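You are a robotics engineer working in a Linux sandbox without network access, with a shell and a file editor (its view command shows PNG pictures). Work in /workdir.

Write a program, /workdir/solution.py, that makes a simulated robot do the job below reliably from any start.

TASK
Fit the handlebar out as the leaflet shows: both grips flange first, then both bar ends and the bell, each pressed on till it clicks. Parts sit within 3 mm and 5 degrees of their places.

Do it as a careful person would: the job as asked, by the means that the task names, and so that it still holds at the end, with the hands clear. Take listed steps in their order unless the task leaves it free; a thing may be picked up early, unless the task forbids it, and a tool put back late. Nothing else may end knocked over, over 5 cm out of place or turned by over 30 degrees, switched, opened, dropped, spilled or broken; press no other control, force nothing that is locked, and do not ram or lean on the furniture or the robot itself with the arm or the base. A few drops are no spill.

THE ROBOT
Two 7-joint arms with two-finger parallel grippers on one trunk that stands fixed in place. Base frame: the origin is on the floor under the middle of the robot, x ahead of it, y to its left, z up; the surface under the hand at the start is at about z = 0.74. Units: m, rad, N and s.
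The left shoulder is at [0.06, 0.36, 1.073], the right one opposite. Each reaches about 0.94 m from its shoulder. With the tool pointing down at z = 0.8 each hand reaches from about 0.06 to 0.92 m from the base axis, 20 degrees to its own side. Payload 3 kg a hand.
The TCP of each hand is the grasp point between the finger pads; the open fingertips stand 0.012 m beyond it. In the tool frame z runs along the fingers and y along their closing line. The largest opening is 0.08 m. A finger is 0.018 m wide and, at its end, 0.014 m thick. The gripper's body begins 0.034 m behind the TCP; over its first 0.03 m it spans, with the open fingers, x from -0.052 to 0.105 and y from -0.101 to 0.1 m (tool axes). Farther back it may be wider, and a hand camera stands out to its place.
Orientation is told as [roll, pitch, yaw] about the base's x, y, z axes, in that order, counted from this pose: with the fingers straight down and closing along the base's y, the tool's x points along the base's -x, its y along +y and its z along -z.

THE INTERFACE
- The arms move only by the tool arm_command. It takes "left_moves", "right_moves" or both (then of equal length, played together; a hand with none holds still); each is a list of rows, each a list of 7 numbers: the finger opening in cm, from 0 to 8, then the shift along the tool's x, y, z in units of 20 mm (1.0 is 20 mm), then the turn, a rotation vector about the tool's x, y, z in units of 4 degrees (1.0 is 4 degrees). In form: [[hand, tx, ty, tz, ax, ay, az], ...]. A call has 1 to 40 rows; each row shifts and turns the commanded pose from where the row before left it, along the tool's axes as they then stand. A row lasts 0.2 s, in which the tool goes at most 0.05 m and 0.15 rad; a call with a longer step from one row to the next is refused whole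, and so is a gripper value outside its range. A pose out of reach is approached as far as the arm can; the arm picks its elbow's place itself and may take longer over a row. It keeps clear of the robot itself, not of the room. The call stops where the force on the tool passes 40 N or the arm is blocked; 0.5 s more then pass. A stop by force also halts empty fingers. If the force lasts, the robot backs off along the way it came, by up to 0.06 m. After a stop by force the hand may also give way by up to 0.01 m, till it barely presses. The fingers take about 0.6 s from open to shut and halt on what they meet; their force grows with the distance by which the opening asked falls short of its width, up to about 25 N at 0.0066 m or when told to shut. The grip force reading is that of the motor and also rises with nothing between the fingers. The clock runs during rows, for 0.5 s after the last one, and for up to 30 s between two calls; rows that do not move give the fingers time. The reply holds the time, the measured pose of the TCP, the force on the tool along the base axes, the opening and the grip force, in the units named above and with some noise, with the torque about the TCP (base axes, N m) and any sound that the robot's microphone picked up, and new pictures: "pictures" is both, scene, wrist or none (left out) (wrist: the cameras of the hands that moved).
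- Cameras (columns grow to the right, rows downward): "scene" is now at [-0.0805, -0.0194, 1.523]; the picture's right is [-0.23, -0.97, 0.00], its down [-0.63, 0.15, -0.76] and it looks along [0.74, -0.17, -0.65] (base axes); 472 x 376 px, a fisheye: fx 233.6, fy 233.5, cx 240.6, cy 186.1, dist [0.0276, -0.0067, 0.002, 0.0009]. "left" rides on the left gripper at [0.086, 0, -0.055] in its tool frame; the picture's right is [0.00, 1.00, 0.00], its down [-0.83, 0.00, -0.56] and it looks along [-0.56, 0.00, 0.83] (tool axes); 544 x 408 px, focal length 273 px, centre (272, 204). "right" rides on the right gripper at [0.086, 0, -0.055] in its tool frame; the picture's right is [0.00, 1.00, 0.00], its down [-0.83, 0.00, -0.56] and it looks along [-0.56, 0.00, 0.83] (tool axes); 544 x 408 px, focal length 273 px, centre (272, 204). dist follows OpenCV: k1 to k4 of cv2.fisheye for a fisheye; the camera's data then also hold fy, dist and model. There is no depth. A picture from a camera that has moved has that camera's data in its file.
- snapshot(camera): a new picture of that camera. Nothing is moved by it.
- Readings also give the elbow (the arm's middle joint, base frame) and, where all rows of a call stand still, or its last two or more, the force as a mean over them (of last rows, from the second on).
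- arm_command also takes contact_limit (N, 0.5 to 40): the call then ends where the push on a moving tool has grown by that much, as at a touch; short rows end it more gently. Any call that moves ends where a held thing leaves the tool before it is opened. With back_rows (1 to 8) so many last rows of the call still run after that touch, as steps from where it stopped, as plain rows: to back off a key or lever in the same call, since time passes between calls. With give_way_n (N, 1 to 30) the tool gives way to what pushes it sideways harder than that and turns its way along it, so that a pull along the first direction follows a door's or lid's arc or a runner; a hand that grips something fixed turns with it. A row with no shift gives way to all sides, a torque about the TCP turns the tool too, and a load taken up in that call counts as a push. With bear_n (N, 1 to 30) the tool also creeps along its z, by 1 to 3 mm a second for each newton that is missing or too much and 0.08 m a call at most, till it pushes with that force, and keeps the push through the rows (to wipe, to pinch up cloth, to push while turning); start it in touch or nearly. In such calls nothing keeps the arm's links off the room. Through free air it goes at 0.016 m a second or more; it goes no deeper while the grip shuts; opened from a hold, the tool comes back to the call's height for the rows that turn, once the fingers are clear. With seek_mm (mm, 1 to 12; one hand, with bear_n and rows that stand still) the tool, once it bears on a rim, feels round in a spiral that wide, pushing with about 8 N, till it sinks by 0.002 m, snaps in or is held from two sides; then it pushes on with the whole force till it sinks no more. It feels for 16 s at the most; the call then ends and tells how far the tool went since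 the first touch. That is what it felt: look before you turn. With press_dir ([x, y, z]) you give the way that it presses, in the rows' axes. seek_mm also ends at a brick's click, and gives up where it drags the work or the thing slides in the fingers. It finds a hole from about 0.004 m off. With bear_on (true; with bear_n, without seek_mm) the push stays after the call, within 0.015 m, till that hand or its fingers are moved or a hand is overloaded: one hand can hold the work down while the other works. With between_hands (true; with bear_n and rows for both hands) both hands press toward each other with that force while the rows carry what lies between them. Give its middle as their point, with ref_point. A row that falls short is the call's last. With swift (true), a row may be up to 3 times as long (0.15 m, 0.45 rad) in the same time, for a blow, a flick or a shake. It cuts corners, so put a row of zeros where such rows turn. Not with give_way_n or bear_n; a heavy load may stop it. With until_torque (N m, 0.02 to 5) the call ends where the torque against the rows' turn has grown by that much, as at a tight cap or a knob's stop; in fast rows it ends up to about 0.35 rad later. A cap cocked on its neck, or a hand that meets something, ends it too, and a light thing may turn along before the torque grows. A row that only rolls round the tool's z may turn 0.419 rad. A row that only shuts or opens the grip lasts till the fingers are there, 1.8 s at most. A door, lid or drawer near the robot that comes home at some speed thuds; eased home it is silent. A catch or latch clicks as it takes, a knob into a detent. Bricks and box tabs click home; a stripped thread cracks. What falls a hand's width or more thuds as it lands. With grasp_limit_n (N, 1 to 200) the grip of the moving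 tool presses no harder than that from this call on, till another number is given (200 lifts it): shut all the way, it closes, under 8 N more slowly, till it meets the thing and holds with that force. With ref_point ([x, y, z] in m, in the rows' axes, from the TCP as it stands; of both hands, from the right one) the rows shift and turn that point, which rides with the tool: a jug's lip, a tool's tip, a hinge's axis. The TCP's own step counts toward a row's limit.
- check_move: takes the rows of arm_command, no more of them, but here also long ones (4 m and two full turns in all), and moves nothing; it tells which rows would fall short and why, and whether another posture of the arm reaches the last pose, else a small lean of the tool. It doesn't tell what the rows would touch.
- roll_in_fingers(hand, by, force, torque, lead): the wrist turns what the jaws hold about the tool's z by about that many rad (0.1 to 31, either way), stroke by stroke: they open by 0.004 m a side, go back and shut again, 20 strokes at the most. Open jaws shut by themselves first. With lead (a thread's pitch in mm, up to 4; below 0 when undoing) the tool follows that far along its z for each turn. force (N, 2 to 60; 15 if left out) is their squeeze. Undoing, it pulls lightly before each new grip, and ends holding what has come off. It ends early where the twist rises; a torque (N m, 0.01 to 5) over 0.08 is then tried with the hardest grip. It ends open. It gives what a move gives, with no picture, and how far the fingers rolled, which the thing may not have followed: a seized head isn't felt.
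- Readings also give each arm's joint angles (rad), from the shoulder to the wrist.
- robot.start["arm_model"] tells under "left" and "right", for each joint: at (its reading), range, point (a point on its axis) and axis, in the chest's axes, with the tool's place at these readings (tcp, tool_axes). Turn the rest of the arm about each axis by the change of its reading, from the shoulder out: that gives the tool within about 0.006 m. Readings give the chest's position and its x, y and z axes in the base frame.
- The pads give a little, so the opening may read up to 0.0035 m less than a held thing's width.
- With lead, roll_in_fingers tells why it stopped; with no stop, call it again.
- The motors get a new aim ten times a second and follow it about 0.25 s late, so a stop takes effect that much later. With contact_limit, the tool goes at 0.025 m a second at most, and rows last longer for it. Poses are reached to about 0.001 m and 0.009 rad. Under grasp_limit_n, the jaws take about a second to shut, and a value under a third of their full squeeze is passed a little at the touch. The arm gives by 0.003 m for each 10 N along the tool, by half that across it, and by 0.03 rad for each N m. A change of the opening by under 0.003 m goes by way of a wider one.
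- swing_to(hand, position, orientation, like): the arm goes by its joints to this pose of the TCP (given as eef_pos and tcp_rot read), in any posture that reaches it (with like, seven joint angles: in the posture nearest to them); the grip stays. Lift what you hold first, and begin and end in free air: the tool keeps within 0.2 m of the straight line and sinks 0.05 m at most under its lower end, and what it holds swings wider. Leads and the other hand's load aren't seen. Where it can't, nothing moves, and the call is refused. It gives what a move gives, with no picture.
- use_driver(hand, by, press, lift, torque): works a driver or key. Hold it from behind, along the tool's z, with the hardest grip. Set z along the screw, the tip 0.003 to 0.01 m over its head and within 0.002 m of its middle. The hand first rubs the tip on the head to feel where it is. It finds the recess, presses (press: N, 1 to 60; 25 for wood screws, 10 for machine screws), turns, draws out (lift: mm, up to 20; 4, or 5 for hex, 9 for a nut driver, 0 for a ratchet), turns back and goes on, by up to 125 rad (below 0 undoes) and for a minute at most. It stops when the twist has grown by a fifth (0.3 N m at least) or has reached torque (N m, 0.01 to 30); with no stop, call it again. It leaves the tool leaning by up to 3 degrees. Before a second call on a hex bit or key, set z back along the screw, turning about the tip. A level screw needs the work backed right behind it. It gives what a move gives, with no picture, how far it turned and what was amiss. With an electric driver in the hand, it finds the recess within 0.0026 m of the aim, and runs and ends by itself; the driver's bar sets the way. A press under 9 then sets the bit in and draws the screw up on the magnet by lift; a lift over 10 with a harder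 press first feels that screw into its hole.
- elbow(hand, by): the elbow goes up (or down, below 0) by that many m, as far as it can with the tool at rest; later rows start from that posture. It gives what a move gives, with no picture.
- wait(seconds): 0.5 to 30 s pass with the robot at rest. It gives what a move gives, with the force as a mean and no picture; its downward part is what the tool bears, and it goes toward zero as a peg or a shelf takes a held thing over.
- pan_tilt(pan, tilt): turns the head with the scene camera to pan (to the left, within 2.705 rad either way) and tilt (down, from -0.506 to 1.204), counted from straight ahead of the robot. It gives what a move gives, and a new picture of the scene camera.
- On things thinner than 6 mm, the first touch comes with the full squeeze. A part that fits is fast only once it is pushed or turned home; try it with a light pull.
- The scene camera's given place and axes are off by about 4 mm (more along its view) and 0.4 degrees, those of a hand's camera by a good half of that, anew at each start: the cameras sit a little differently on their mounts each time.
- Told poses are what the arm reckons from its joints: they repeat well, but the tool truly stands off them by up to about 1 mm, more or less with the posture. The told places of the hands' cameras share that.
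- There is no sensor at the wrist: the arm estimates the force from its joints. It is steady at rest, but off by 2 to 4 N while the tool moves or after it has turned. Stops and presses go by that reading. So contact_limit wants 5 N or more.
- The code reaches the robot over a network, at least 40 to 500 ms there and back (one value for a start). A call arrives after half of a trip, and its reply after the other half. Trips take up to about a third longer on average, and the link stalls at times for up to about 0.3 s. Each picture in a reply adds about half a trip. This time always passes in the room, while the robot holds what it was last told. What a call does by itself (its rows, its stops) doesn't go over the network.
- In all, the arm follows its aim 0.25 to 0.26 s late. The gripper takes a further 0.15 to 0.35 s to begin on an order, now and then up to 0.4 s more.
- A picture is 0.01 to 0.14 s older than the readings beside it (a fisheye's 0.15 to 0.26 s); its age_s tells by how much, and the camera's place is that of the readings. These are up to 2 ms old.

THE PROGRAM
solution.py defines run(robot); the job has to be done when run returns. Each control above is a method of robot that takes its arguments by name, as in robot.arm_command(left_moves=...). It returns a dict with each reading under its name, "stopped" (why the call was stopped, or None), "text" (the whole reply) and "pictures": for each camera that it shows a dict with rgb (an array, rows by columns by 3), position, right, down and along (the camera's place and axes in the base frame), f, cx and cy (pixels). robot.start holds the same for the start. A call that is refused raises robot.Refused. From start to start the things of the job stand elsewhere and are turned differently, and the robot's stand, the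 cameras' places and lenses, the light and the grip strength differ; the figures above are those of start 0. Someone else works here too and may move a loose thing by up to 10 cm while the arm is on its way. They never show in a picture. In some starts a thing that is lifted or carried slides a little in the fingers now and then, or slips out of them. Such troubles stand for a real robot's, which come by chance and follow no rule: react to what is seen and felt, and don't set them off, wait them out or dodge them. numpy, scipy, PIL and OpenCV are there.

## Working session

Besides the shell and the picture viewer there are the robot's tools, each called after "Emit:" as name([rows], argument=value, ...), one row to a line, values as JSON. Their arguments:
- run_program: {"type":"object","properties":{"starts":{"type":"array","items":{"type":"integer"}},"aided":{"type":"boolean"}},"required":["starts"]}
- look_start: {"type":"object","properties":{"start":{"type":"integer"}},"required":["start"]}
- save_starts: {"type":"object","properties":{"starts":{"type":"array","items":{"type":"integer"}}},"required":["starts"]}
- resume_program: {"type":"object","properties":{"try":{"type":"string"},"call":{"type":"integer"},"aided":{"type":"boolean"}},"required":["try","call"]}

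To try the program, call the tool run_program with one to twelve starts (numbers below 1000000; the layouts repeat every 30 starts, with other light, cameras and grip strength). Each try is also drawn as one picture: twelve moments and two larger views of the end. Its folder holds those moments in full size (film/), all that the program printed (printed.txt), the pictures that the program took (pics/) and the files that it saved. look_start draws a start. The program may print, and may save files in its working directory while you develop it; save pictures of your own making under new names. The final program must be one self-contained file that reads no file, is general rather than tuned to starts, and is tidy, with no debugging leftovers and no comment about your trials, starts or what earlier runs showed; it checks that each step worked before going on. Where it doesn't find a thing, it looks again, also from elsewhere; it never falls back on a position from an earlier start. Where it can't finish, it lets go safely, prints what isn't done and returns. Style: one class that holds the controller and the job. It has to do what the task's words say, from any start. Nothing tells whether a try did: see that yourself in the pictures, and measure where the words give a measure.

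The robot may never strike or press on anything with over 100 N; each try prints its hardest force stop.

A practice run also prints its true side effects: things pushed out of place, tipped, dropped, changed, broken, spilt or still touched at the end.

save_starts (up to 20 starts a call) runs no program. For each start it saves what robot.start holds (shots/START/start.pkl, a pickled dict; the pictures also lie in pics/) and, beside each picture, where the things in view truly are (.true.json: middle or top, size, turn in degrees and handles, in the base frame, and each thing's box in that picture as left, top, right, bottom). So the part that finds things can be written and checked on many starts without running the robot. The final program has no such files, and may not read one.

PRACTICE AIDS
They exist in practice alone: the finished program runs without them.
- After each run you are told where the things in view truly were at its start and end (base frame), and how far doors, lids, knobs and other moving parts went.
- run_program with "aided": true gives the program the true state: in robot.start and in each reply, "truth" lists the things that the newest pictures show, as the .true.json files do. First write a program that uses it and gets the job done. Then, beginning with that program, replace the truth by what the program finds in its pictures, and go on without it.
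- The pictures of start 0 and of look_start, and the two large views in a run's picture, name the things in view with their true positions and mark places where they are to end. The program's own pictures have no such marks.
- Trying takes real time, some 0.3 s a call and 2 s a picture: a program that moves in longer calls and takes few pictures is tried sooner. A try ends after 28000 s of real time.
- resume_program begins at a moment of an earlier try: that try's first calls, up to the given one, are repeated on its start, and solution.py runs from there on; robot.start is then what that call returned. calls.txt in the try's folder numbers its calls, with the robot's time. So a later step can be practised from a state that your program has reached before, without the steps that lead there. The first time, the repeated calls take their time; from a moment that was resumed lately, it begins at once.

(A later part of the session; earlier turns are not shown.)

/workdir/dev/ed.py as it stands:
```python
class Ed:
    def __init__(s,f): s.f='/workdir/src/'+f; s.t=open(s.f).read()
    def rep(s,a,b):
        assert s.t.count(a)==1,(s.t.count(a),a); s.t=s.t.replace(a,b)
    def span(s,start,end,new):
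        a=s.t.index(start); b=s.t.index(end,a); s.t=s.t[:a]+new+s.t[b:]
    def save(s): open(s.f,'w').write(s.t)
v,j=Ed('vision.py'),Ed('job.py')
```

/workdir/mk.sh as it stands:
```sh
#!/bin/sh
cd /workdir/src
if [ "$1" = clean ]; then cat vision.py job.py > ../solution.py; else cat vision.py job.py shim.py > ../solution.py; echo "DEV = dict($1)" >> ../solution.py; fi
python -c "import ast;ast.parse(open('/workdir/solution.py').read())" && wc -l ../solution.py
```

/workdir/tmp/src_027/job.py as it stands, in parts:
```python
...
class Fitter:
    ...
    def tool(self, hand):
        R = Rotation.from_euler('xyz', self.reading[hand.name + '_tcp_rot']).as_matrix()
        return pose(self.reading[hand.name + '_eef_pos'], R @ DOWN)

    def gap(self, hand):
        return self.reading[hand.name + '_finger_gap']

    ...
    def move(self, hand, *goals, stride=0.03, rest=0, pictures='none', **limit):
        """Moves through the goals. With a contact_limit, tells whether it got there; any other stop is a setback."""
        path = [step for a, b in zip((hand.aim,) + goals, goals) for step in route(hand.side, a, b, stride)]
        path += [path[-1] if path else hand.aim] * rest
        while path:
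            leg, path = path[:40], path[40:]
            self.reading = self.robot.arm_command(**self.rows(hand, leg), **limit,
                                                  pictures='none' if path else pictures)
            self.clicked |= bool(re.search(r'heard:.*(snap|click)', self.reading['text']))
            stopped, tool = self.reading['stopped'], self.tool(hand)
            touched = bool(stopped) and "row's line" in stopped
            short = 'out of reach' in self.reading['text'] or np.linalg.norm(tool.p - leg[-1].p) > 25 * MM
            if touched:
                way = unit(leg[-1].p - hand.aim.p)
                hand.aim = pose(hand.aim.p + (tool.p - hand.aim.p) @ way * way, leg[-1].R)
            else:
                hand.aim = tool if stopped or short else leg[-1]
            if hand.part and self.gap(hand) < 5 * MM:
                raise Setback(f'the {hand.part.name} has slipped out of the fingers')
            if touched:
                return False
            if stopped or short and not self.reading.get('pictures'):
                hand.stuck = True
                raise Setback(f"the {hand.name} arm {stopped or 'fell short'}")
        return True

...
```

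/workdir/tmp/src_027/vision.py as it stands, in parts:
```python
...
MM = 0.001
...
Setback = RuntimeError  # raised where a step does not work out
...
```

View /workdir/runs/027_start263/film.png

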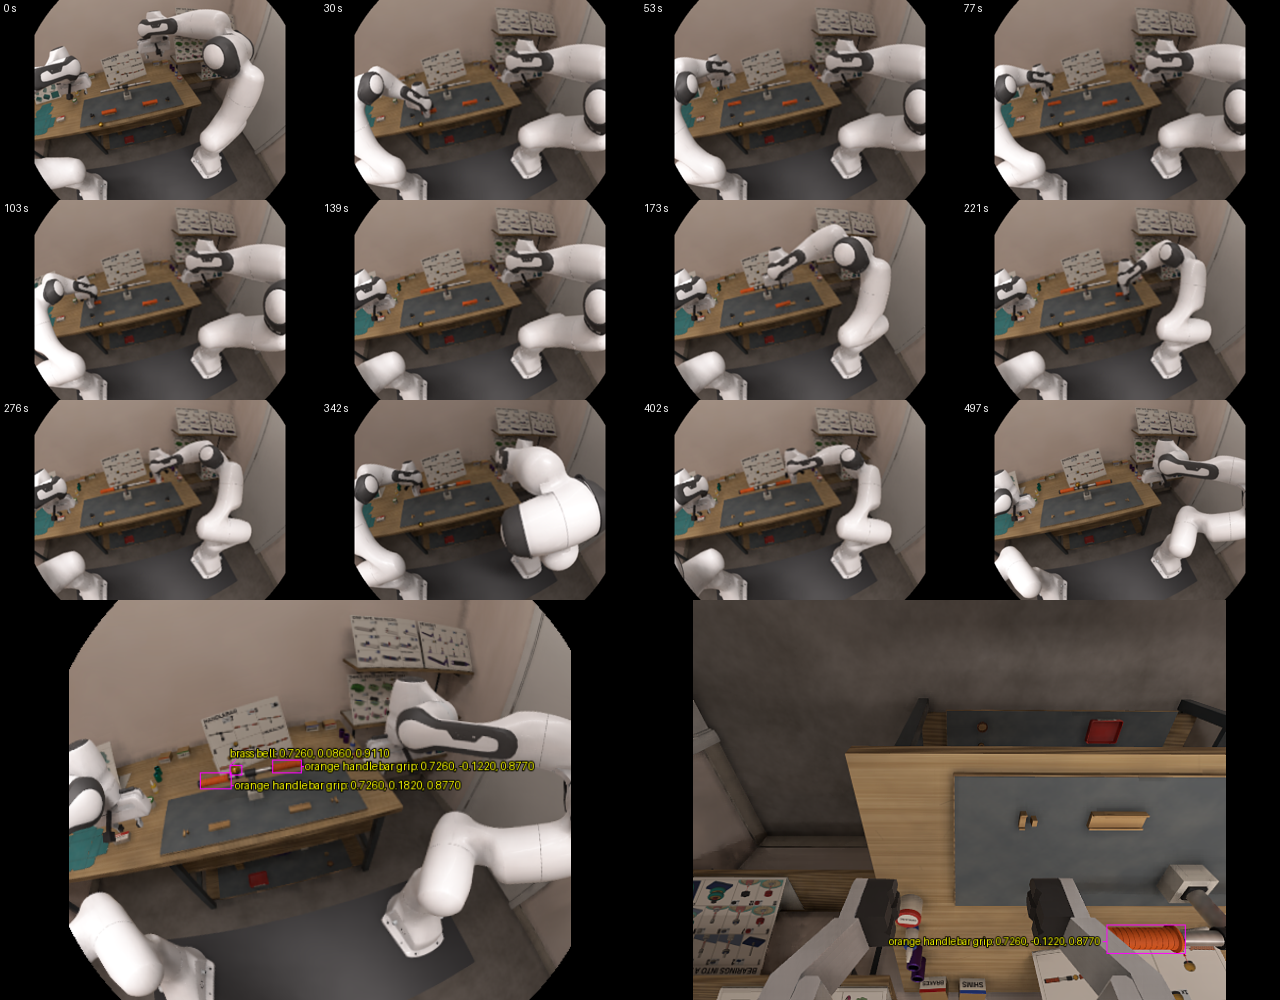

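```bash
cd /workdir && sed -n 14,62p runs/027_start263/log.txt | cut -c1-230
```

```text
  = find (0.4s) [586.7 199.1 774.6] t89.8 y-89.9 s0.92
  = plan (0.6s) left held [0. 0. 3.] t90.0 y180.0 cost 0.62 grasp [586.7 199.1 777.6] t179.8 y-89.9 yaw -90 tool [726.6 180.8 879.1] t179.8 y-89.8 yaw -90
#6 t18 l n16 pic [781.3 180.7 926.6] [  0.2  -0.1 -89.9] F [-2.4, 1.5, 0.3] g80.0  
#7 t20 l n5 pic [671.7 180.5 927.9] [  0.3  -0.1 -89.8] F [-1.8, 0.6, 0.1] g80.0  
  = see_bar (1.6s) [726.6  30.3 877.6] [0.  0.  0.1] s0.82 T handlebar [726.  30. 828.] t0
#8 t24 l n11 pic [586.6 198.8 822.6] [  0.1  -0.1 -89.9] F [-2.4, 0.5, -0.6] g80.0  
  = approach (3.0s) [586.4 199.4 775.5] t90.3 y-89.9 s0.92
#9 t26 l n3 [586.  199.2 810. ] [ -0.2   0.5 -89.9] F [-0.2, 0.6, -1.5] g44.0  
#10 t28 l n8 L8 [586.7 199.  778.7] [ -0.2   0.5 -89.9] F [-1.5, 1.6, 0.6] g44.0  
#11 t29 l n1 pic [586.5 199.1 778.6] [ -0.2   0.5 -89.9] F [-1.1, 1.5, 0.8] g44.0  
#12 t30 l n1 [586.5 199.1 778.6] [ -0.2   0.5 -89.9] F [-0.9, 1.3, 0.4] g44.0  
#13 t32 l n4 [586.5 199.2 778.6] [ -0.2   0.6 -89.9] F [-0.4, 1.5, 0.3] g30.1  
  = take (3.1s) [ 0.3 -0.1  3.2] t90.4 y-179.9
#14 t34 l n5 L10 [586.3 199.3 798. ] [ -0.2   0.5 -89.9] F [-1.7, -1.2, -1.4] g30.1  
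  carry 3 corners 23 rows
#15 t40 l n24 pic [725.6 342.2 880.9] [  0.1   0.4 -89.8] F [0.9, -2.5, 1.3] g0.0  
>> left grip: the grip has slipped out of the fingers
#16 t40 l n1 [725.6 342.2 881.1] [  0.1   0.4 -89.8] F [1.2, -2.2, 1.1] g0.0 stopped in row 1 (left hand): the held thing left the tool; the commanded pose is now the measured one 
>> left grip: the left arm stopped in row 1 (left hand): the held thing left the tool; the commanded pose is now the measured one
#17 t42 l n4 [725.5 342.  951.7] [  0.1   0.4 -89.8] F [-1.7, -2.8, 0.9] g0.0  
#18 t43 l n2 [ 725.2  342.  1012.2] [  0.1   0.4 -89.9] F [-1.7, -2.2, 0.6] g0.0  
#19 t45 l n0 [ 399.7  400.1 1051.8] [-0.1 -0.2  0. ] F [2.2, -2.7, 1.6] g0.0  
#20 t46 l n1 [ 400.   400.2 1051.9] [-0.1 -0.1 -0.1] F [2.0, -2.6, 1.7] g0.0  
#21 t48 l n4 [ 400.   400.2 1051.9] [-0.1 -0.1 -0.1] F [2.1, -2.3, 1.7] g20.1  
#22 t50 l n4 [ 399.6  400.1 1092.6] [-0.1 -0.2 -0.1] F [-0.6, -1.4, 0.1] g20.1  
#23 t53 l n13 pic [725.6 340.9 956.1] [ 0.   0.2 -0.1] F [-0.6, -2.7, 0.8] g20.1  
  = sightings (0.4s) grip: [723.  339.3 769.1] t87.8 y-90.5 s0.92 T grip [722. 340. 769.] t92 | grip [ 586. -140.  775.] t90
  = find (0.4s) [723.  339.3 769.1] t87.8 y-90.5 s0.92
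  = plan (0.6s) left held [0. 0. 3.] t90.0 y180.0 cost 0.04 grasp [723.  339.5 772.1] t177.8 y-90.5 yaw -91 tool [726.4 181.9 880.6] t180.0 y90.1 yaw -90
#25 t58 l n16 pic [780.7 181.8 926.9] [ -0.2   0.3 -89.7] F [-0.6, -0.5, 0.8] g79.7  
#26 t60 l n5 pic [670.8 181.8 927.5] [ -0.2   0.3 -89.6] F [-1.0, -0.6, 1.4] g79.7  
  = see_bar (1.4s) [726.3  30.5 878. ] [-0.1  0.1  0.1] s0.78 T handlebar [726.  30. 828.] t0
#27 t65 l n15 pic [722.4 341.1 815.8] [ -0.3  -2.  -90.5] F [-1.1, -0.3, 0.3] g79.7  
  = approach (2.7s) [722.8 339.6 769.8] t88.8 y-90.3 s0.92
#28 t67 l n3 [722.4 340.6 803.3] [  0.   -1.2 -90.5] F [0.2, -0.8, 0.5] g43.7  
#29 t69 l n8 L8 [722.2 339.6 770.7] [ -0.1  -1.2 -90.5] F [-1.0, -0.4, 1.5] g43.7  
#30 t70 l n1 pic [722.2 339.8 770.8] [  0.   -1.2 -90.5] F [-0.8, -0.6, 1.1] g43.7  
#31 t71 l n1 [722.2 339.7 770.8] [  0.   -1.2 -90.5] F [-1.0, -0.8, 1.4] g43.7  
#32 t72 l n1 [723.1 339.5 771.9] [  0.   -1.2 -90.5] F [-1.3, -0.5, 1.2] g43.7  
#33 t73 l n4 [722.9 339.4 772.1] [  0.   -1.2 -90.5] F [-1.1, -0.6, 0.8] g30.7  
  = take (2.8s) [0.1 0.1 2.6] t90.3 y179.8
#34 t75 l n5 L10 [723.  340.1 792. ] [ -0.1  -1.2 -90.5] F [0.4, -0.1, 0.1] g30.7  
  carry 2 corners 6 rows
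#35 t77 l n7 pic [724.8 342.1 878. ] [ -0.4   0.3 -90.1] F [0.4, 0.9, 0.2] g0.0 stopped in row 7 (left hand): the held thing left the tool; the commanded pose is now the measured one 
>> left grip: the grip has slipped out of the fingers
#36 t78 l n1 [724.8 342.1 877.9] [ -0.4   0.3 -90.1] F [0.5, 1.2, 0.2] g0.0  
#37 t80 l n4 [724.8 342.1 877.9] [ -0.4   0.3 -90.1] F [0.3, 1.0, -0.1] g20.1  
#38 t81 l n4 [724.7 342.1 918.2] [ -0.4   0.3 -90.1] F [-1.7, -0.1, -0.1] g20.1  
#39 t85 l n17 pic [725.3 342.2 958.8] [ 0.  -0.3  0.1] F [1.1, -0.5, -0.6] g20.1  
```

```bash
cd /workdir && grep -n -B12 -A22 "#145 " runs/027_start125/log.txt | cut -c1-230
```

```text
201-  = plan (0.7s) left held [ 3.   0.  19.7] t10.0 y0.0 cost 0.62 grasp [559.1 158.5 762.2] t172.0 y-7.0 yaw 0 tool [625.3  36.2 915.1] t170.0 y-60.2 yaw -60
202-#137 t288 l n11 pic [684.3  41.5 963.2] [ -0.2 -10.3 -60.1] F [-0.8, 0.4, -0.8] g80.1  
203-#138 t290 l n5 pic [588.9 -14.1 963.1] [ -0.1 -10.3 -60.1] F [0.2, -1.3, 0.5] g80.1  
204-  = see_bar (3.8s) [626.1 -19.  876.7] [0.2 0.2 0.5] s0.74 T handlebar [626. -20. 828.] t0
205-#139 t297 l n16 pic [552.7 158.8 806.3] [-1.1 -8.1 -0.2] F [-3.0, 0.1, 0.0] g80.1  
206-  = approach (5.4s) [556.8 159.5 752. ] t179.5 y63.8 s0.73
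207-#140 t300 l n3 [550.1 158.5 803.5] [  0.3 -10.2  -0.4] F [-2.6, 0.3, -0.4] g52.2  
208-#141 t302 l n8 L8 [556.  158.5 771.6] [  0.3 -10.2  -0.5] F [1.2, -1.9, -0.6] g52.2  
209-#142 t303 l n1 pic [556.  158.4 771.7] [  0.3 -10.2  -0.4] F [0.8, -1.5, -0.9] g52.2  
210-#143 t304 l n1 [556.1 158.4 771.8] [ 0.  -9.5 -0.4] F [0.8, -1.9, -0.7] g52.2  
211-#144 t306 l n4 [556.1 158.6 771.8] [ 0.1 -9.1 -0.4] F [-0.4, -1.3, -1.6] g38.8  
212-  = take (5.6s) [ 2.6  0.9 19.7] t10.0 y0.7
213:#145 t307 l n5 L10 [552.7 158.9 796.9] [ 0.2 -9.1 -0.3] F [-6.1, 4.0, 18.4] g0.0 stopped in row 5 (left hand): TOUCH 
214->> bell: the bell has slipped out of the fingers
215-#146 t308 l n1 [552.7 158.8 796.9] [ 0.2 -9.1 -0.4] F [-5.8, 4.1, 18.6] g0.0  
216-#147 t311 l n4 [553.2 158.6 796.8] [ 0.1 -9.1 -0.4] F [0.6, 0.0, 1.0] g19.9  
217-#148 t312 l n4 [546.4 158.5 829.5] [ 0.1 -9.1 -0.4] F [1.0, 0.5, 0.4] g19.9  
218-#149 t315 l n11 pic [ 476.   181.  1075.3] [-0.1 -0.3 -0.3] F [0.0, 0.3, 0.4] g19.9  
219-#150 t317 l n8 [ 400.1  400.7 1044.3] [-0.3 -0.3 -0.3] F [0.7, -0.9, 1.2] g19.9  
220-#151 t320 r n8 pic [ 476.3 -217.5 1080.1] [-0.1  0.   0.1] F [-1.1, -2.8, -0.9] g50.4  
221-  = sightings (0.0s) grip:  T grip [625. 132. 877.] t90 | grip [ 628. -172.  877.] t90
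222-  = sightings (0.4s) grip:  T grip [625. 132. 877.] t90 | grip [ 628. -172.  877.] t90
223-  = sightings (1.8s) bell: [555.7 158.7 747.2] t175.0 y9.8 s0.61 T bell [555. 159. 768.] t0
224-  = sightings (1.7s) bell: [ 467.6 -167.8  773.3] t102.1 y-179.8 s0.51; [496.2 116.7 781.1] t73.4 y-0.1 s0.57; [553.5 158.3 754.2] t177.5 y76.9 s0.82 T bell [555. 159. 768.] t0
225-  = sightings (0.8s) bar end:  T end [625. 190. 877.] t90 | end [ 628. -229.  877.] t90
226-  = sightings (0.8s) bar end:  T end [625. 190. 877.] t90 | end [ 628. -229.  877.] t90
227-  = survey (5.6s) bell [ 467.6 -167.8  773.3] t102.1 y-179.8 s0.51; bell [496.2 116.7 781.1] t73.4 y-0.1 s0.57; bell [553.5 158.3 754.2] t177.5 y76.9 s0.82
228-#152 t327 r n7 [ 400.7 -399.9 1049.8] [0.  0.  0.1] F [-1.2, 0.9, -2.5] g50.4  
229-#153 t330 l n12 pic [554.2 158.4 950.7] [-0.1 -0.2 -0.2] F [0.2, 1.7, 0.8] g19.9  
230-  = sightings (1.8s) bell: [558.6 160.8 740.6] t168.8 y79.8 s0.65 T bell [555. 159. 768.] t0
231-  = find (7.5s) [558.6 160.8 740.6] t168.8 y79.8 s0.65
232-  = plan (0.9s) left held [ 3.   0.  19.7] t10.0 y0.0 cost 4.78 grasp [557.5 157.1 760.2] t166.4 y33.3 yaw -21 tool [625.4  37.4 914.8] t170.3 y-50.4 yaw -50
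233-#155 t336 l n10 pic [683.9  52.5 957.4] [ -0.3  -9.9 -50.2] F [1.9, -0.7, 2.0] g80.1  
234-#156 t338 l n5 pic [599.6 -19.  958. ] [ -0.2 -10.  -50.1] F [3.1, -0.8, 1.3] g80.1  
235-  = see_bar (4.0s) [626.1 -19.5 876.8] [0.  0.2 0.5] s0.79 T handlebar [626. -20. 828.] t0
```

```bash
cd /workdir && cat > tmp/e.py <<'EOF'
exec(open('/workdir/dev/ed.py').read())
j.rep("""            stopped, tool = self.reading['stopped'], self.tool(hand)
            touched = bool(stopped) and "row's line" in stopped
""","""            stopped, tool = self.reading['stopped'] or '', self.tool(hand)
            touched, slipped = "row's line" in stopped, 'left the tool' in stopped
""")
j.rep("""            if hand.part and self.gap(hand) < 5 * MM:
                raise Setback(f'the {hand.part.name} has slipped out of the fingers')
            if touched:
""","""            if hand.part and (slipped or self.gap(hand) < 5 * MM):
                raise Setback(f'the {hand.part.name} has slipped out of the fingers')
            if touched or slipped:
""")
j.rep("""Moves through the goals. With a contact_limit, tells whether it got there; any other stop is a setback.""","""Moves through the goals and tells whether it got there. A blocked arm or a lost part is a setback.""")
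j.save()
EOF
python tmp/e.py && ./mk.sh "drop={'grip':1,'bar end':1,'bell':1}"
```

```text
1305 ../solution.py
```

Emit:
run_program(starts=[130,131,132,133,134,135,136,137], aided=true)

```text
start 130: the program ran to its end; ended at 706 s after 312 calls; force stops 0; side effects: none; picture: runs/028_start130/film.png
truly, at the start (base frame, m): orange handlebar grip middle [0.486, 0.05, 0.775], turned -80.0 degrees; black bar end middle [0.486, 0.198, 0.775], turned -90.0 degrees; orange handlebar grip middle [0.486, -0.29, 0.775], turned -100.0 degrees; black bar end middle [0.486, -0.437, 0.775], turned -90.0 degrees; brass bell middle [0.409, 0.002, 0.768], turned 121.0 degrees; silver handlebar middle [0.626, -0.12, 0.828], turned -90.0 degrees
truly, at the end (base frame, m): orange handlebar grip middle [0.625, 0.022, 0.875], turned 178.0 degrees; black bar end middle [0.486, 0.187, 0.775], turned -90.0 degrees; orange handlebar grip middle [0.484, -0.3, 0.775], turned -105.0 degrees; black bar end middle [0.484, -0.448, 0.775], turned -90.0 degrees; brass bell middle [0.408, -0.008, 0.768], turned 121.0 degrees; white axle bolt pack middle [0.546, 0.55, 0.751], turned -86.0 degrees; silver handlebar middle [0.625, -0.131, 0.829], turned -90.0 degrees; paste pot middle [0.726, 0.415, 0.761], turned -100.0 degrees; handlebar kit board middle [0.564, -0.131, 0.766], turned -90.0 degrees
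left grip: the grip has slipped out of the fingers
left grip: it did not click
left grip: the handlebar is not seen clearly
left grip: the handlebar is not seen clearly
left grip: the handlebar is not seen clearly
left grip: the handlebar is not seen clearly
left grip: the handlebar is not seen clearly
left grip: the handlebar is not seen clearly
left grip: the handlebar is not seen clearly
left grip: the handlebar is not seen clearly
Not done: left grip, right grip, left bar end, right bar end, bell

start 131: the program ran to its end; ended at 781 s after 311 calls; force stops 0; side effects: none; picture: runs/028_start131/film.png
truly, at the start (base frame, m): orange handlebar grip middle [0.536, 0.2, 0.775], turned -79.0 degrees; black bar end middle [0.536, 0.348, 0.775], turned -90.0 degrees; orange handlebar grip middle [0.536, -0.14, 0.775], turned -101.0 degrees; black bar end middle [0.536, -0.287, 0.775], turned -90.0 degrees; brass bell middle [0.476, 0.069, 0.768], turned -21.0 degrees; silver handlebar middle [0.676, 0.03, 0.828], turned -90.0 degrees; handlebar kit board middle [0.616, 0.03, 0.766], turned -90.0 degrees
truly, at the end (base frame, m): orange handlebar grip middle [0.676, 0.182, 0.877], turned 180.0 degrees; black bar end middle [0.677, -0.18, 0.877], turned 1.0 degrees; orange handlebar grip middle [0.676, -0.122, 0.877], turned 180.0 degrees; brass bell middle [0.676, 0.086, 0.911], turned -115.0 degrees
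left grip: the grip has slipped out of the fingers
right grip: the grip has slipped out of the fingers
right grip: the grip has slipped out of the fingers
left bar end: the bar end has slipped out of the fingers
right bar end: the bar end has slipped out of the fingers
bell: the bell has slipped out of the fingers
All five parts are on.

start 132: the program ran to its end; ended at 729 s after 214 calls; force stops 0; side effects: hb grip r on the floor; picture: runs/028_start132/film.png
truly, at the start (base frame, m): orange handlebar grip middle [0.636, 0.25, 0.775], turned -74.0 degrees; black bar end middle [0.636, 0.397, 0.775], turned -90.0 degrees; orange handlebar grip middle [0.636, -0.09, 0.775], turned -105.0 degrees; black bar end middle [0.636, -0.237, 0.775], turned -90.0 degrees; brass bell middle [0.693, 0.319, 0.768], turned -5.0 degrees; silver handlebar middle [0.776, 0.08, 0.828], turned -90.0 degrees; handlebar kit board middle [0.716, 0.08, 0.766], turned -90.0 degrees
truly, at the end (base frame, m): orange handlebar grip middle [0.776, 0.233, 0.875], turned 122.0 degrees; black bar end middle [0.636, 0.398, 0.775], turned -90.0 degrees; black bar end middle [0.636, -0.238, 0.775], turned -90.0 degrees; brass bell middle [0.693, 0.319, 0.768], turned -5.0 degrees
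left grip: the grip has slipped out of the fingers
right grip: no grip is to be seen
right grip: no grip is to be seen
right grip: no grip is to be seen
right grip: no grip is to be seen
right grip: no grip is to be seen
right grip: no grip is to be seen
right grip: no grip is to be seen
right grip: no grip is to be seen
right grip: no grip is to be seen
right grip: no grip is to be seen
right grip: no grip is to be seen
right grip: no grip is to be seen
right grip: no grip is to be seen
right grip: no grip is to be seen
Not done: right grip, left bar end, right bar end, bell

start 133: the program ran to its end; ended at 523 s after 237 calls; force stops 0; side effects: none; picture: runs/028_start133/film.png
truly, at the start (base frame, m): orange handlebar grip middle [0.586, 0.1, 0.775], turned -78.0 degrees; black bar end middle [0.586, 0.247, 0.775], turned -90.0 degrees; orange handlebar grip middle [0.586, -0.24, 0.775], turned -101.0 degrees; black bar end middle [0.586, -0.387, 0.775], turned -90.0 degrees; brass bell middle [0.548, 0.192, 0.768], turned -1.0 degrees; silver handlebar middle [0.726, -0.07, 0.828], turned -90.0 degrees; handlebar kit board middle [0.666, -0.07, 0.766], turned -90.0 degrees
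truly, at the end (base frame, m): orange handlebar grip middle [0.726, 0.082, 0.877], turned 0.0 degrees; orange handlebar grip middle [0.726, -0.222, 0.877], turned 180.0 degrees; black bar end middle [0.726, -0.28, 0.877], turned 177.0 degrees; brass bell middle [0.726, -0.014, 0.911], turned 85.0 degrees; white axle bolt pack middle [0.646, 0.6, 0.751], turned -86.0 degrees
left grip: the grip has slipped out of the fingers
right grip: the grip has slipped out of the fingers
left bar end: the bar end has slipped out of the fingers
right bar end: the bar end has slipped out of the fingers
bell: the bell has slipped out of the fingers
All five parts are on.

start 134: the program ran to its end; ended at 524 s after 236 calls; force stops 0; side effects: hb grip l was dropped, not set down; hb grip r was dropped, not set down; picture: runs/028_start134/film.png
truly, at the start (base frame, m): orange handlebar grip middle [0.536, 0.15, 0.775], turned -73.0 degrees; black bar end middle [0.536, 0.297, 0.775], turned -90.0 degrees; orange handlebar grip middle [0.536, -0.19, 0.775], turned -106.0 degrees; black bar end middle [0.536, -0.337, 0.775], turned -90.0 degrees; brass bell middle [0.621, 0.079, 0.768], turned -105.0 degrees; silver handlebar middle [0.676, -0.02, 0.828], turned -90.0 degrees
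truly, at the end (base frame, m): orange handlebar grip middle [0.676, 0.132, 0.877], turned 0.0 degrees; orange handlebar grip middle [0.676, -0.172, 0.877], turned 180.0 degrees; black bar end middle [0.676, -0.23, 0.877], turned 45.0 degrees; brass bell middle [0.676, 0.036, 0.911], turned -165.0 degrees; white axle bolt pack middle [0.596, 0.65, 0.751], turned -86.0 degrees
left grip: the grip has slipped out of the fingers
right grip: the grip has slipped out of the fingers
left bar end: the bar end has slipped out of the fingers
right bar end: the bar end has slipped out of the fingers
bell: the bell has slipped out of the fingers
All five parts are on.

start 135: the program ran to its end; ended at 520 s after 244 calls; force stops 0; side effects: none; picture: runs/028_start135/film.png
truly, at the start (base frame, m): orange handlebar grip middle [0.586, 0.05, 0.775], turned -74.0 degrees; black bar end middle [0.586, 0.197, 0.775], turned -90.0 degrees; orange handlebar grip middle [0.586, -0.29, 0.775], turned -106.0 degrees; black bar end middle [0.586, -0.437, 0.775], turned -90.0 degrees; brass bell middle [0.663, 0.059, 0.768], turned 13.0 degrees; silver handlebar middle [0.726, -0.12, 0.828], turned -90.0 degrees
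truly, at the end (base frame, m): orange handlebar grip middle [0.726, 0.032, 0.877], turned 180.0 degrees; black bar end middle [0.726, 0.091, 0.877], turned 1.0 degrees; orange handlebar grip middle [0.725, -0.272, 0.877], turned 0.0 degrees; black bar end middle [0.725, -0.33, 0.877], turned 178.0 degrees; brass bell middle [0.726, -0.064, 0.911], turned 21.0 degrees; white axle bolt pack middle [0.646, 0.55, 0.751], turned -86.0 degrees
left grip: the grip has slipped out of the fingers
right grip: the grip has slipped out of the fingers
left bar end: the bar end has slipped out of the fingers
right bar end: the bar end has slipped out of the fingers
bell: the bell has slipped out of the fingers
All five parts are on.

start 136: the program ran to its end; ended at 753 s after 294 calls; force stops 0; side effects: none; picture: runs/028_start136/film.png
truly, at the start (base frame, m): orange handlebar grip middle [0.586, 0.1, 0.775], turned -74.0 degrees; black bar end middle [0.586, 0.248, 0.775], turned -90.0 degrees; orange handlebar grip middle [0.586, -0.24, 0.775], turned -105.0 degrees; black bar end middle [0.586, -0.387, 0.775], turned -90.0 degrees; brass bell middle [0.655, 0.153, 0.768], turned -175.0 degrees; silver handlebar middle [0.726, -0.07, 0.828], turned -90.0 degrees
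truly, at the end (base frame, m): orange handlebar grip middle [0.724, 0.082, 0.877], turned -180.0 degrees; black bar end middle [0.726, -0.28, 0.877], turned -178.0 degrees; orange handlebar grip middle [0.726, -0.222, 0.877], turned 1.0 degrees; brass bell middle [0.725, -0.014, 0.911], turned 113.0 degrees; white axle bolt pack middle [0.646, 0.6, 0.751], turned -86.0 degrees
left grip: the grip has slipped out of the fingers
right grip: the grip has slipped out of the fingers
left bar end: the bar end has slipped out of the fingers
left bar end: there is no way to take hold of the bar end
right bar end: the bar end has slipped out of the fingers
bell: the bell has slipped out of the fingers
All five parts are on.

start 137: the program ran to its end; ended at 499 s after 239 calls; force stops 0; side effects: none; picture: runs/028_start137/film.png
truly, at the start (base frame, m): orange handlebar grip middle [0.636, 0.15, 0.775], turned -75.0 degrees; black bar end middle [0.636, 0.297, 0.775], turned -90.0 degrees; orange handlebar grip middle [0.636, -0.19, 0.775], turned -105.0 degrees; black bar end middle [0.636, -0.337, 0.775], turned -90.0 degrees; brass bell middle [0.69, 0.028, 0.768], turned 156.0 degrees; silver handlebar middle [0.776, -0.02, 0.828], turned -90.0 degrees
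truly, at the end (base frame, m): orange handlebar grip middle [0.775, 0.132, 0.877], turned -180.0 degrees; orange handlebar grip middle [0.776, -0.172, 0.877], turned -180.0 degrees; black bar end middle [0.776, -0.23, 0.877], turned 55.0 degrees; brass bell middle [0.775, 0.036, 0.911], turned 90.0 degrees
left grip: the grip has slipped out of the fingers
right grip: the grip has slipped out of the fingers
left bar end: the bar end has slipped out of the fingers
right bar end: the bar end has slipped out of the fingers
bell: the bell has slipped out of the fingers
All five parts are on.
```

```bash
cd /workdir && grep -nE "^#|^>>|= press|= inspect|= see_bar|= find_bar|= see_held|= has_slid|!!|NEAR|= plan|= take|DROP" runs/028_start130/log.txt | sed -n 1,150p | cut -c1-215
```

```text
1:#1 t2 l n5 pic [ 600.2  200.2 1112.5] [ 0.  14.4 -0.1] F [0.9, 1.9, -2.0] g80.1  
2:#2 t4 r n10 pic [ 600.4 -200.  1111.7] [-0.2 14.2  0. ] F [0.0, 1.4, -0.3] g80.1  
3:  = find_bar (0.8s) [ 626.4 -120.2  875.4] [0.2 0.2 0.3] s0.82
11:#3 t12 r n10 [ 399.6 -399.6 1050. ] [-0.1 -0.1  0.2] F [0.4, 1.5, -1.7] g80.1  
12:#4 t14 l n10 pic [486.3  51.3 955. ] [-0.1  0.1 -0.1] F [1.1, -0.2, -0.8] g80.1  
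15:  = plan (0.7s) left held [0. 0. 3.] t90.0 y180.0 cost 0.75 grasp [486.   49.8 776.9] t179.8 y-89.9 yaw -90 tool [625.6  31.4 879.1] t179.8 y90.3 yaw -90
16:#6 t20 l n16 pic [680.7  31.7 926.9] [ -0.1   0.1 -89.6] F [-3.8, -1.7, -1.6] g80.1  
17:#7 t21 l n5 pic [570.7  31.7 926.6] [ -0.1   0.  -89.6] F [-2.3, -1.9, -1.1] g80.1  
18:  = see_bar (1.4s) [ 626.1 -119.8  876.6] [0.1 0.  0.1] s0.85 T handlebar [ 626. -120.  828.] t0
19:#8 t26 l n11 pic [486.   50.3 821.6] [  0.   -0.2 -89.9] F [-3.2, -0.7, -1.4] g80.1  
21:#9 t28 l n3 [485.2  50.3 809.2] [  0.    0.3 -89.9] F [-2.0, -1.6, -1.7] g44.0  
22:#10 t30 l n8 L8 [485.9  50.3 777.5] [  0.    0.3 -90. ] F [-1.0, 0.3, 0.3] g44.0  
23:#11 t31 l n1 pic [486.   50.4 777.5] [  0.    0.3 -89.9] F [-0.6, 0.3, 0.4] g44.0  
24:#12 t32 l n1 [486.   50.4 777.5] [  0.    0.3 -89.9] F [-0.8, 0.4, 0.4] g44.0  
25:#13 t34 l n4 [485.9  50.4 777.5] [  0.    0.3 -90. ] F [-0.6, 0.4, 0.2] g30.2  
26:  = take (3.0s) [-0.3 -0.1  2.6] t90.1 y179.8
27:#14 t35 l n5 L10 [485.4  50.5 798. ] [  0.    0.3 -90. ] F [-0.4, -0.4, -1.4] g30.2  
29:  DROP
30:#15 t38 l n11 [485.6 166.6 870.4] [  0.2  -0.1 -90.1] F [1.0, -0.5, 1.0] g79.8  
31:#16 t41 l n4 [485.6 167.  870.3] [  0.2   0.3 -90. ] F [0.9, -0.7, 0.7] g0.0  
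32:>> left grip: the grip has slipped out of the fingers
33:#17 t42 l n1 [485.6 167.  870.3] [  0.2   0.3 -90. ] F [0.6, -0.8, 0.7] g0.0  
34:#18 t43 l n4 [485.6 167.  870.3] [  0.2   0.3 -90. ] F [0.6, -0.6, 0.7] g19.9  
35:#19 t45 l n4 [484.6 166.7 909.6] [  0.2   0.3 -90. ] F [1.3, -1.0, 1.1] g19.9  
36:#20 t49 l n17 pic [485.  167.1 956.2] [0.1 0.1 0.1] F [3.3, -0.4, -0.3] g19.9  
39:  = plan (0.5s) left held [0. 0. 3.] t100.0 y180.0 cost 2.49 grasp [488.4 132.4 791.9] t178.9 y88.8 yaw 89 tool [625.7  31.2 879.9] t169.9 y90.1 yaw -90
40:#22 t54 l n17 pic [679.4  32.1 927.7] [  0.1  10.1 -89.9] F [-1.0, 0.1, -0.6] g80.1  
41:#23 t56 l n5 pic [569.5  32.1 928. ] [  0.1  10.1 -89.8] F [-0.3, 0.3, 0.7] g80.1  
42:  = see_bar (1.3s) [ 626.  -119.4  877.5] [-0.1 -0.1  0.2] s0.75 T handlebar [ 626. -120.  828.] t0
43:#24 t65 l n34 pic [486.9 131.8 836.8] [ 0.2 -1.  88.6] F [5.5, 1.9, 1.8] g80.1  
45:#25 t67 l n3 [486.8 127.7 824.1] [ 0.3 -2.  88.6] F [5.6, 1.1, 2.2] g44.0  
46:#26 t69 l n8 L8 [487.3 128.7 792.7] [ 0.3 -2.  88.6] F [0.1, -1.4, 1.0] g44.0  
47:#27 t70 l n1 pic [487.1 128.7 792.7] [ 0.3 -2.  88.6] F [-0.1, -1.4, 0.9] g44.0  
48:#28 t71 l n1 [487.  129.  792.7] [ 0.   0.1 88.5] F [1.1, -1.5, -0.9] g44.0  
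49:#29 t72 l n1 [487.2 127.9 791.8] [ 0.   0.1 88.5] F [0.8, -1.3, -1.4] g44.0  
50:#30 t74 l n4 [487.3 128.  792. ] [ 0.   0.1 88.5] F [1.3, -1.3, -1.3] g30.8  
51:  = take (2.6s) [-0.2 -0.6  2.8] t100.0 y-179.9
52:#31 t76 l n5 L10 [487.4 128.6 811.8] [ 0.   0.1 88.5] F [-1.2, -0.2, -1.1] g30.8  
54:#32 t84 l n39 pic [624.1 191.9 879. ] [  0.1   9.9 -89.9] F [-7.2, 0.4, -1.3] g30.8  
55:  = see_held (0.3s) [1.3 0.  2.9] t100.1 y179.6 s0.57 world [624.1 193.6 876.4] t89.9 y-89.5 T grip [624. 193. 877.] t90 | grip [ 486. -290.  775.] t90
56:#33 t86 l n3 [623.2 157.7 879.1] [  0.2   9.9 -90.4] F [-6.4, 1.4, -0.9] g30.8  
57:#34 t87 l n1 [625.4 157.1 879.6] [  0.1   9.9 -90.3] F [-6.1, 1.1, -0.6] g30.8  
58:#35 t88 l n1 pic [625.4 157.2 879.3] [  0.1   9.9 -90.3] F [-5.8, 1.0, -0.5] g30.8  
59:  = see_held (0.0s) [1.3 0.  2.9] t100.1 y179.6 s0.63 world [625.4 159.  876.7] t89.8 y-89.9 T grip [625. 158. 877.] t90 | grip [ 486. -290.  775.] t90
60:  = has_slid (0.0s) False [1.3 0.  2.9] t100.1 y179.6
61:#36 t90 l n8 L9 [625.6 146.1 880. ] [  0.2   9.9 -90.3] F [-1.2, -0.8, -1.2] g30.8  
62:#37 t96 l n28 L10 [625.   35.2 880.4] [  0.1   9.9 -90.2] F [1.3, 0.4, -1.8] g30.8  
63:#38 t97 l n3 [625.   33.3 880.2] [  0.1   9.9 -90.3] F [1.1, 0.5, -2.0] g30.8  
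64:#39 t99 l n3 [625.   32.1 880. ] [  0.1   9.9 -90.3] F [1.6, 1.2, -2.0] g30.8  
65:#40 t100 l n3 [624.7  30.  880.2] [  0.1   9.9 -90.2] F [1.8, 1.0, -1.5] g30.8  
66:#41 t101 l n3 [624.8  29.6 880.5] [  0.2   9.9 -90.1] F [1.9, 4.1, -0.2] g30.8  
67:#42 t102 l n3 [625.2  29.5 880.9] [  0.2  10.1 -90.2] F [1.6, 5.8, 0.4] g30.8  
68:#43 t104 l n3 [625.6  29.3 881.5] [  0.1  10.2 -90.3] F [0.4, 10.1, 2.0] g30.8  
69:#44 t105 l n3 [625.6  29.2 881.6] [  0.1  10.3 -90.2] F [0.6, 12.6, 3.5] g30.8  
70:#45 t106 l n3 [625.7  29.1 881.6] [  0.1  10.3 -90.2] F [0.0, 14.5, 3.9] g30.8  
71:#46 t107 l n3 [626.   29.  881.7] [ -0.1  10.3 -90.1] F [-1.8, 18.7, 4.9] g30.8  
72:#47 t109 l n3 [626.1  28.9 881.7] [ -0.1  10.4 -90.1] F [-1.1, 20.9, 5.3] g30.8  
73:#48 t110 l n3 [626.2  28.7 881.7] [ -0.1  10.4 -90. ] F [-1.2, 22.6, 5.7] g30.8  
74:#49 t111 l n3 [626.7  28.3 881.7] [  0.   10.5 -89.9] F [-2.2, 26.0, 6.6] g30.8  
75:#50 t119 l n36 L12 [625.7 159.2 880.4] [  0.1   9.8 -90.3] F [-0.6, -0.5, -1.8] g30.8  
76:  = press (0.1s) left grip fast=False clicked=False
77:#51 t122 l n12 pic [679.4  33.5 928.2] [ -0.1   9.9 -90.2] F [-1.3, -0.6, -0.1] g30.8  
78:  = see_held (0.0s) [1.6 0.  2.8] t99.5 y179.9 s0.62 world [679.4  35.5 925.7] t90.5 y-90.1 T grip [679.  35. 926.] t90 | grip [ 486. -290.  775.] t90
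79:#52 t124 l n5 pic [569.4  33.6 928.2] [ -0.1   9.9 -90.2] F [-1.5, -2.3, -0.9] g30.8  
80:  = see_held (0.3s) [1.5 0.  2.9] t99.5 y179.9 s0.51 world [569.4  35.6 925.6] t90.4 y-90.1 T grip [570.  35. 926.] t90 | grip [ 486. -290.  775.] t90
81:  = see_bar (1.2s) [ 626.7 -119.2  877.1] [ 0.  -0.1  0.5] s0.79 T handlebar [ 626. -120.  828.] t0
83:#53 t130 l n20 pic [623.1 191.4 880. ] [ -0.1   9.5 -89.8] F [-1.5, -2.5, -1.4] g30.5  
84:  = see_held (0.0s) [1.5 0.  2.9] t99.5 y179.9 s0.60 world [623.1 193.4 877.4] t90.0 y-89.7 T grip [623. 193. 878.] t90 | grip [ 486. -290.  775.] t90
85:#54 t132 l n3 [623.1 158.3 880. ] [ -0.1   9.4 -89.8] F [-1.7, -1.1, -0.8] g30.5  
86:#55 t132 l n1 [624.  158.7 879.5] [ -0.1   9.4 -89.8] F [-1.7, -1.0, -1.1] g30.5  
87:#56 t133 l n1 [624.1 157.6 880.6] [ -0.1   9.4 -89.8] F [-1.5, -0.8, -1.1] g30.5  
88:#57 t134 l n1 pic [624.1 157.7 880.5] [ -0.1   9.4 -89.8] F [-1.6, -0.9, -1.0] g30.5  
89:  = see_held (0.3s) [1.5 0.  2.9] t99.5 y179.9 s0.28 world [624.1 159.7 877.9] t89.9 y-89.7 T grip [624. 159. 878.] t90 | grip [ 486. -290.  775.] t90
90:  = has_slid (0.3s) False [1.5 0.  2.9] t99.5 y179.9
91:#58 t137 l n9 L9 [624.9 144.5 880.1] [ -0.1   9.4 -89.8] F [0.4, -0.6, -1.0] g30.5  
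92:#59 t143 l n28 L10 [625.4  33.9 880.4] [ -0.1   9.5 -89.8] F [0.4, 0.3, -0.1] g30.8  
93:#60 t145 l n3 [625.7  32.6 880.8] [ -0.1   9.4 -89.8] F [-0.1, 0.4, 0.4] g30.5  
94:#61 t146 l n3 [625.1  30.3 880.6] [ -0.1   9.5 -89.8] F [-0.3, -0.1, -0.5] g30.5  
95:#62 t147 l n3 [625.5  29.7 880.6] [ -0.1   9.4 -89.8] F [-0.2, 0.6, 0.1] g30.5  
96:#63 t148 l n3 [625.8  29.  881.2] [ -0.1   9.5 -89.8] F [0.7, 2.9, 0.9] g30.5  
97:#64 t150 l n3 [626.   28.7 881.5] [ -0.1   9.6 -89.8] F [0.5, 6.1, 2.5] g30.5  
98:#65 t151 l n3 [626.3  28.7 881.5] [ -0.1   9.7 -89.9] F [-0.8, 9.2, 4.6] g30.5  
99:#66 t152 l n3 [626.4  28.7 881.5] [ -0.2   9.7 -89.9] F [-2.0, 11.6, 5.4] g30.5  
100:#67 t153 l n3 [626.4  28.6 881.6] [ -0.2   9.8 -89.8] F [-1.7, 15.5, 5.9] g30.5  
101:#68 t155 l n3 [626.5  28.5 881.6] [ -0.3   9.8 -89.8] F [-2.6, 17.7, 6.5] g30.8  
102:#69 t156 l n3 [626.8  28.3 881.7] [ -0.3   9.9 -89.7] F [-4.5, 21.6, 7.7] g30.8  
103:#70 t157 l n3 [626.8  27.3 881.6] [ -0.2   9.9 -89.6] F [-3.0, 21.7, 6.8] g30.8  
104:#71 t158 l n3 [626.9  24.5 881.3] [ -0.1   9.9 -89.6] F [-2.1, 21.5, 5.8] g30.5  
105:#72 t160 l n3 [626.9  24.4 881.3] [ -0.2   9.9 -89.6] F [-2.5, 23.1, 6.5] g30.5  
106:#73 t161 l n3 [627.1  21.8 880.8] [ -0.1   9.9 -89.5] F [-2.7, 22.3, 4.8] g30.5  
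107:#74 t162 l n3 [627.3  21.5 880.9] [ -0.2   9.9 -89.5] F [-3.0, 24.7, 4.4] g30.5  
108:#75 t170 l n37 L12 [624.4 157.  878.7] [ -0.1   9.4 -89.8] F [0.4, -1.3, -0.9] g30.5  
109:  = press (0.1s) left grip fast=False clicked=False
110:#76 t174 l n12 pic [679.8  34.6 926.4] [ -0.1   9.4 -89.8] F [0.1, -0.5, -0.2] g30.5  
111:  = see_held (0.3s) [7.6 0.  2.7] t98.9 y-179.7 s0.56 world [679.8  42.6 925. ] t90.5 y-90.0 T grip [680.  42. 925.] t90 | grip [ 486. -290.  775.] t90
112:#77 t176 l n5 pic [569.6  34.6 927. ] [ -0.1   9.4 -89.8] F [-0.1, -1.4, -0.4] g30.5  
113:  = see_held (0.0s) [7.6 0.  2.6] t99.0 y-179.7 s0.63 world [569.6  42.6 925.7] t90.4 y-90.1 T grip [570.  42. 926.] t90 | grip [ 486. -290.  775.] t90
114:  = see_bar (1.2s) [ 626.8 -120.4  876.7] [0.1 0.  0.5] s0.80 T handlebar [ 626. -120.  828.] t0
116:#78 t182 l n19 pic [624.1 185.4 877.5] [ -0.1   9.4 -89.4] F [-0.7, -1.8, -0.6] g30.5  
117:  = see_held (0.0s) [7.6 0.  2.8] t98.9 y-179.8 s0.63 world [624.  193.4 876. ] t90.5 y-89.6 T grip [624. 193. 876.] t90 | grip [ 486. -290.  775.] t90
118:#79 t183 l n3 [624.2 152.6 877.5] [ -0.1   8.9 -89.3] F [-0.2, -1.4, -0.7] g30.5  
119:#80 t184 l n1 [625.6 150.6 878.6] [ -0.1   8.9 -89.2] F [-0.3, -1.1, -0.7] g30.5  
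120:#81 t185 l n1 pic [625.6 150.8 878.6] [  0.    8.9 -89.3] F [-0.3, -1.2, -0.5] g30.5  
121:  = see_held (0.0s) [7.6 0.  2.7] t99.0 y-179.8 s0.63 world [625.5 158.7 877.1] t90.0 y-89.5 T grip [626. 158. 877.] t90 | grip [ 486. -290.  775.] t90
122:  = has_slid (0.1s) False [7.6 0.  2.8] t98.9 y-179.8
123:#82 t187 l n9 L9 [625.4 138.2 878.4] [ -0.1   8.9 -89.3] F [0.2, -0.7, -0.9] g30.5  
124:#83 t193 l n28 L10 [627.   24.7 877.9] [ -0.1   8.9 -89.5] F [-2.4, 2.4, -0.1] g30.5  
125:#84 t195 l n3 [627.   23.9 878.1] [  0.    8.9 -89.5] F [-2.2, 2.6, -0.2] g30.5  
126:#85 t196 l n3 [627.2  23.4 878.5] [ -0.1   8.9 -89.5] F [-3.2, 5.1, 1.1] g30.5  
127:#86 t197 l n3 [627.1  23.1 878.4] [ -0.1   9.  -89.4] F [-3.1, 7.4, 2.5] g30.5  
128:#87 t198 l n3 [627.2  23.  878.5] [ -0.1   9.  -89.4] F [-4.2, 10.0, 3.4] g30.5  
129:#88 t200 l n3 [627.6  22.8 878.8] [ -0.1   9.1 -89.5] F [-5.2, 12.2, 3.7] g30.5  
130:#89 t201 l n3 [628.   22.5 879.2] [ -0.1   9.2 -89.3] F [-5.4, 16.4, 5.8] g30.5  
131:#90 t202 l n3 [628.1  22.2 879.5] [ -0.1   9.3 -89.3] F [-6.5, 18.8, 6.4] g30.5  
132:#91 t204 l n3 [628.5  22.  879.9] [ -0.1   9.3 -89.2] F [-8.0, 20.8, 7.3] g30.5  
133:#92 t205 l n3 [628.2  19.2 879.5] [  0.    9.3 -89.4] F [-7.2, 18.3, 6.4] g30.5  
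134:#93 t206 l n3 [628.3  19.  879.7] [  0.    9.3 -89.3] F [-8.0, 20.6, 7.1] g30.5  
135:#94 t207 l n3 [628.3  18.7 879.8] [  0.    9.3 -89.2] F [-7.5, 24.3, 7.4] g30.5  
136:#95 t215 l n36 L12 [625.  150.9 877.3] [ -0.1   8.9 -89.2] F [-0.3, -0.4, 0.7] g30.5  
137:  = press (0.1s) left grip fast=False clicked=False
138:>> left grip: it did not click
139:#96 t217 l n5 pic [625.9 139.  950.5] [ -0.1   8.9 -89.3] F [0.6, -0.3, -0.1] g30.5  
140:  = see_held (0.3s) [10.4  0.1  1.9] t98.5 y-179.4 s0.52 world [625.8 149.6 950.2] t90.4 y-89.9 T grip [626. 149. 950.] t90 | grip [ 486. -291.  775.] t90
142:#98 t222 l n19 [ 510.8 -119.3  799.5] [-0.4  7.6  0.1] F [3.9, 0.5, 0.2] g30.5  
143:#99 t226 l n18 L6 [ 511.1 -119.   769.5] [0.  7.7 0.6] F [0.9, -0.2, 1.2] g30.2 stopped in row 18 (left hand): TOUCH 
144:#100 t228 l n2 L6 [ 509.9 -118.9  769.5] [0.  7.7 0.6] F [0.1, 0.5, 0.2] g30.2 stopped in row 2 (left hand): TOUCH 
146:#101 t229 l n1 [ 507.8 -117.1  769.5] [0.  7.7 0.6] F [0.5, 1.1, -0.8] g30.2  
147:#102 t230 l n4 [ 507.8 -117.2  769.5] [0.  7.7 0.6] F [-0.1, 1.2, -0.3] g50.4  
148:#103 t232 l n4 [ 512.4 -116.3  808.5] [0.  7.7 0.6] F [-1.7, 1.1, -0.2] g50.4  
149:#104 t237 l n22 pic [678.6  34.2 926.3] [ -0.2   9.  -89.3] F [-4.0, -0.1, -0.1] g50.4  
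150:#105 t239 l n5 pic [568.3  32.6 926.9] [ -0.1   9.  -89.3] F [-3.1, 0.6, -0.6] g50.4  
151:  = inspect (0.7s) left grip done=False none T grip [ 498. -111.  769.] t92 | grip [ 486. -291.  775.] t90
152:#106 t244 l n17 pic [ 510.1 -119.2  956.2] [0.1 0.4 0. ] F [0.3, 0.8, 0.4] g50.4  
155:#107 t250 l n19 [ 398.4  402.1 1051.3] [-0.1  0.2 -0.1] F [-0.5, 0.3, -0.2] g50.4  
156:  = plan (0.8s) right held [0. 0. 3.] t90.0 y0.0 cost 0.12 grasp [ 497.6 -110.7  770.9] t178.8 y179.2 yaw -1 tool [625.4  31.2 880. ] t179.9 y90.5 yaw 90
157:#109 t255 r n21 pic [567.7  81.1 926. ] [ 0.   0.1 90.8] F [3.4, 2.1, -2.0] g80.1  
158:#110 t256 r n5 pic [677.6  82.6 925.2] [ 0.1  0.1 90.7] F [3.1, 2.2, -2.9] g80.1  
159:  = see_bar (1.1s) [ 625.6 -122.2  878. ] [-0.4  0.  -0.3] s0.91 T handlebar [ 626. -121.  828.] t0
160:#111 t263 r n22 pic [ 497.7 -110.5  814.4] [-0.3  1.  -0.6] F [-0.4, 0.8, -0.8] g80.1  
162:#112 t265 r n3 [ 497.3 -111.9  802.8] [-0.3  1.5 -1.1] F [-0.2, 1.4, 0.0] g44.0  
163:#113 t267 r n8 L8 [ 495.9 -111.8  771. ] [-0.3  1.5 -1.1] F [-1.0, -0.1, -0.5] g44.0  
164:#114 t268 r n1 pic [ 496.  -111.9  771.1] [-0.3  1.5 -1.1] F [-1.0, -0.3, -1.5] g44.0  
165:#115 t269 r n1 [ 496.  -111.8  771.1] [-0.3  1.5 -1.1] F [-0.9, -0.4, -1.2] g44.0  
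166:#116 t270 r n1 [ 497.8 -111.2  771.5] [-0.3  1.5 -1.1] F [0.0, -0.5, -1.3] g44.0  
167:#117 t272 r n4 [ 497.6 -111.3  771.4] [-0.2  1.5 -1. ] F [0.7, -0.8, -1.1] g30.8  
168:  = take (2.7s) [-0.  -0.   2.1] t90.0 y0.2
169:#118 t273 r n5 L10 [ 497.9 -111.3  791.5] [-0.2  1.5 -1.1] F [-0.9, 0.3, -0.3] g30.8  
171:#119 t280 r n33 pic [623.2 189.1 875.8] [-0.3  0.5 90.1] F [3.0, 1.6, -2.2] g30.8  
172:  = see_held (0.0s) [-0.4  0.1  2.2] t89.8 y0.1 s0.77 world [623.1 189.5 873.6] t89.6 y-89.9 T grip [623. 190. 874.] t91 | grip [ 486. -291.  775.] t90
173:#120 t282 r n3 [624.1 156.9 877. ] [ 0.1  0.5 90.1] F [2.5, 1.7, -2.1] g30.8  
```

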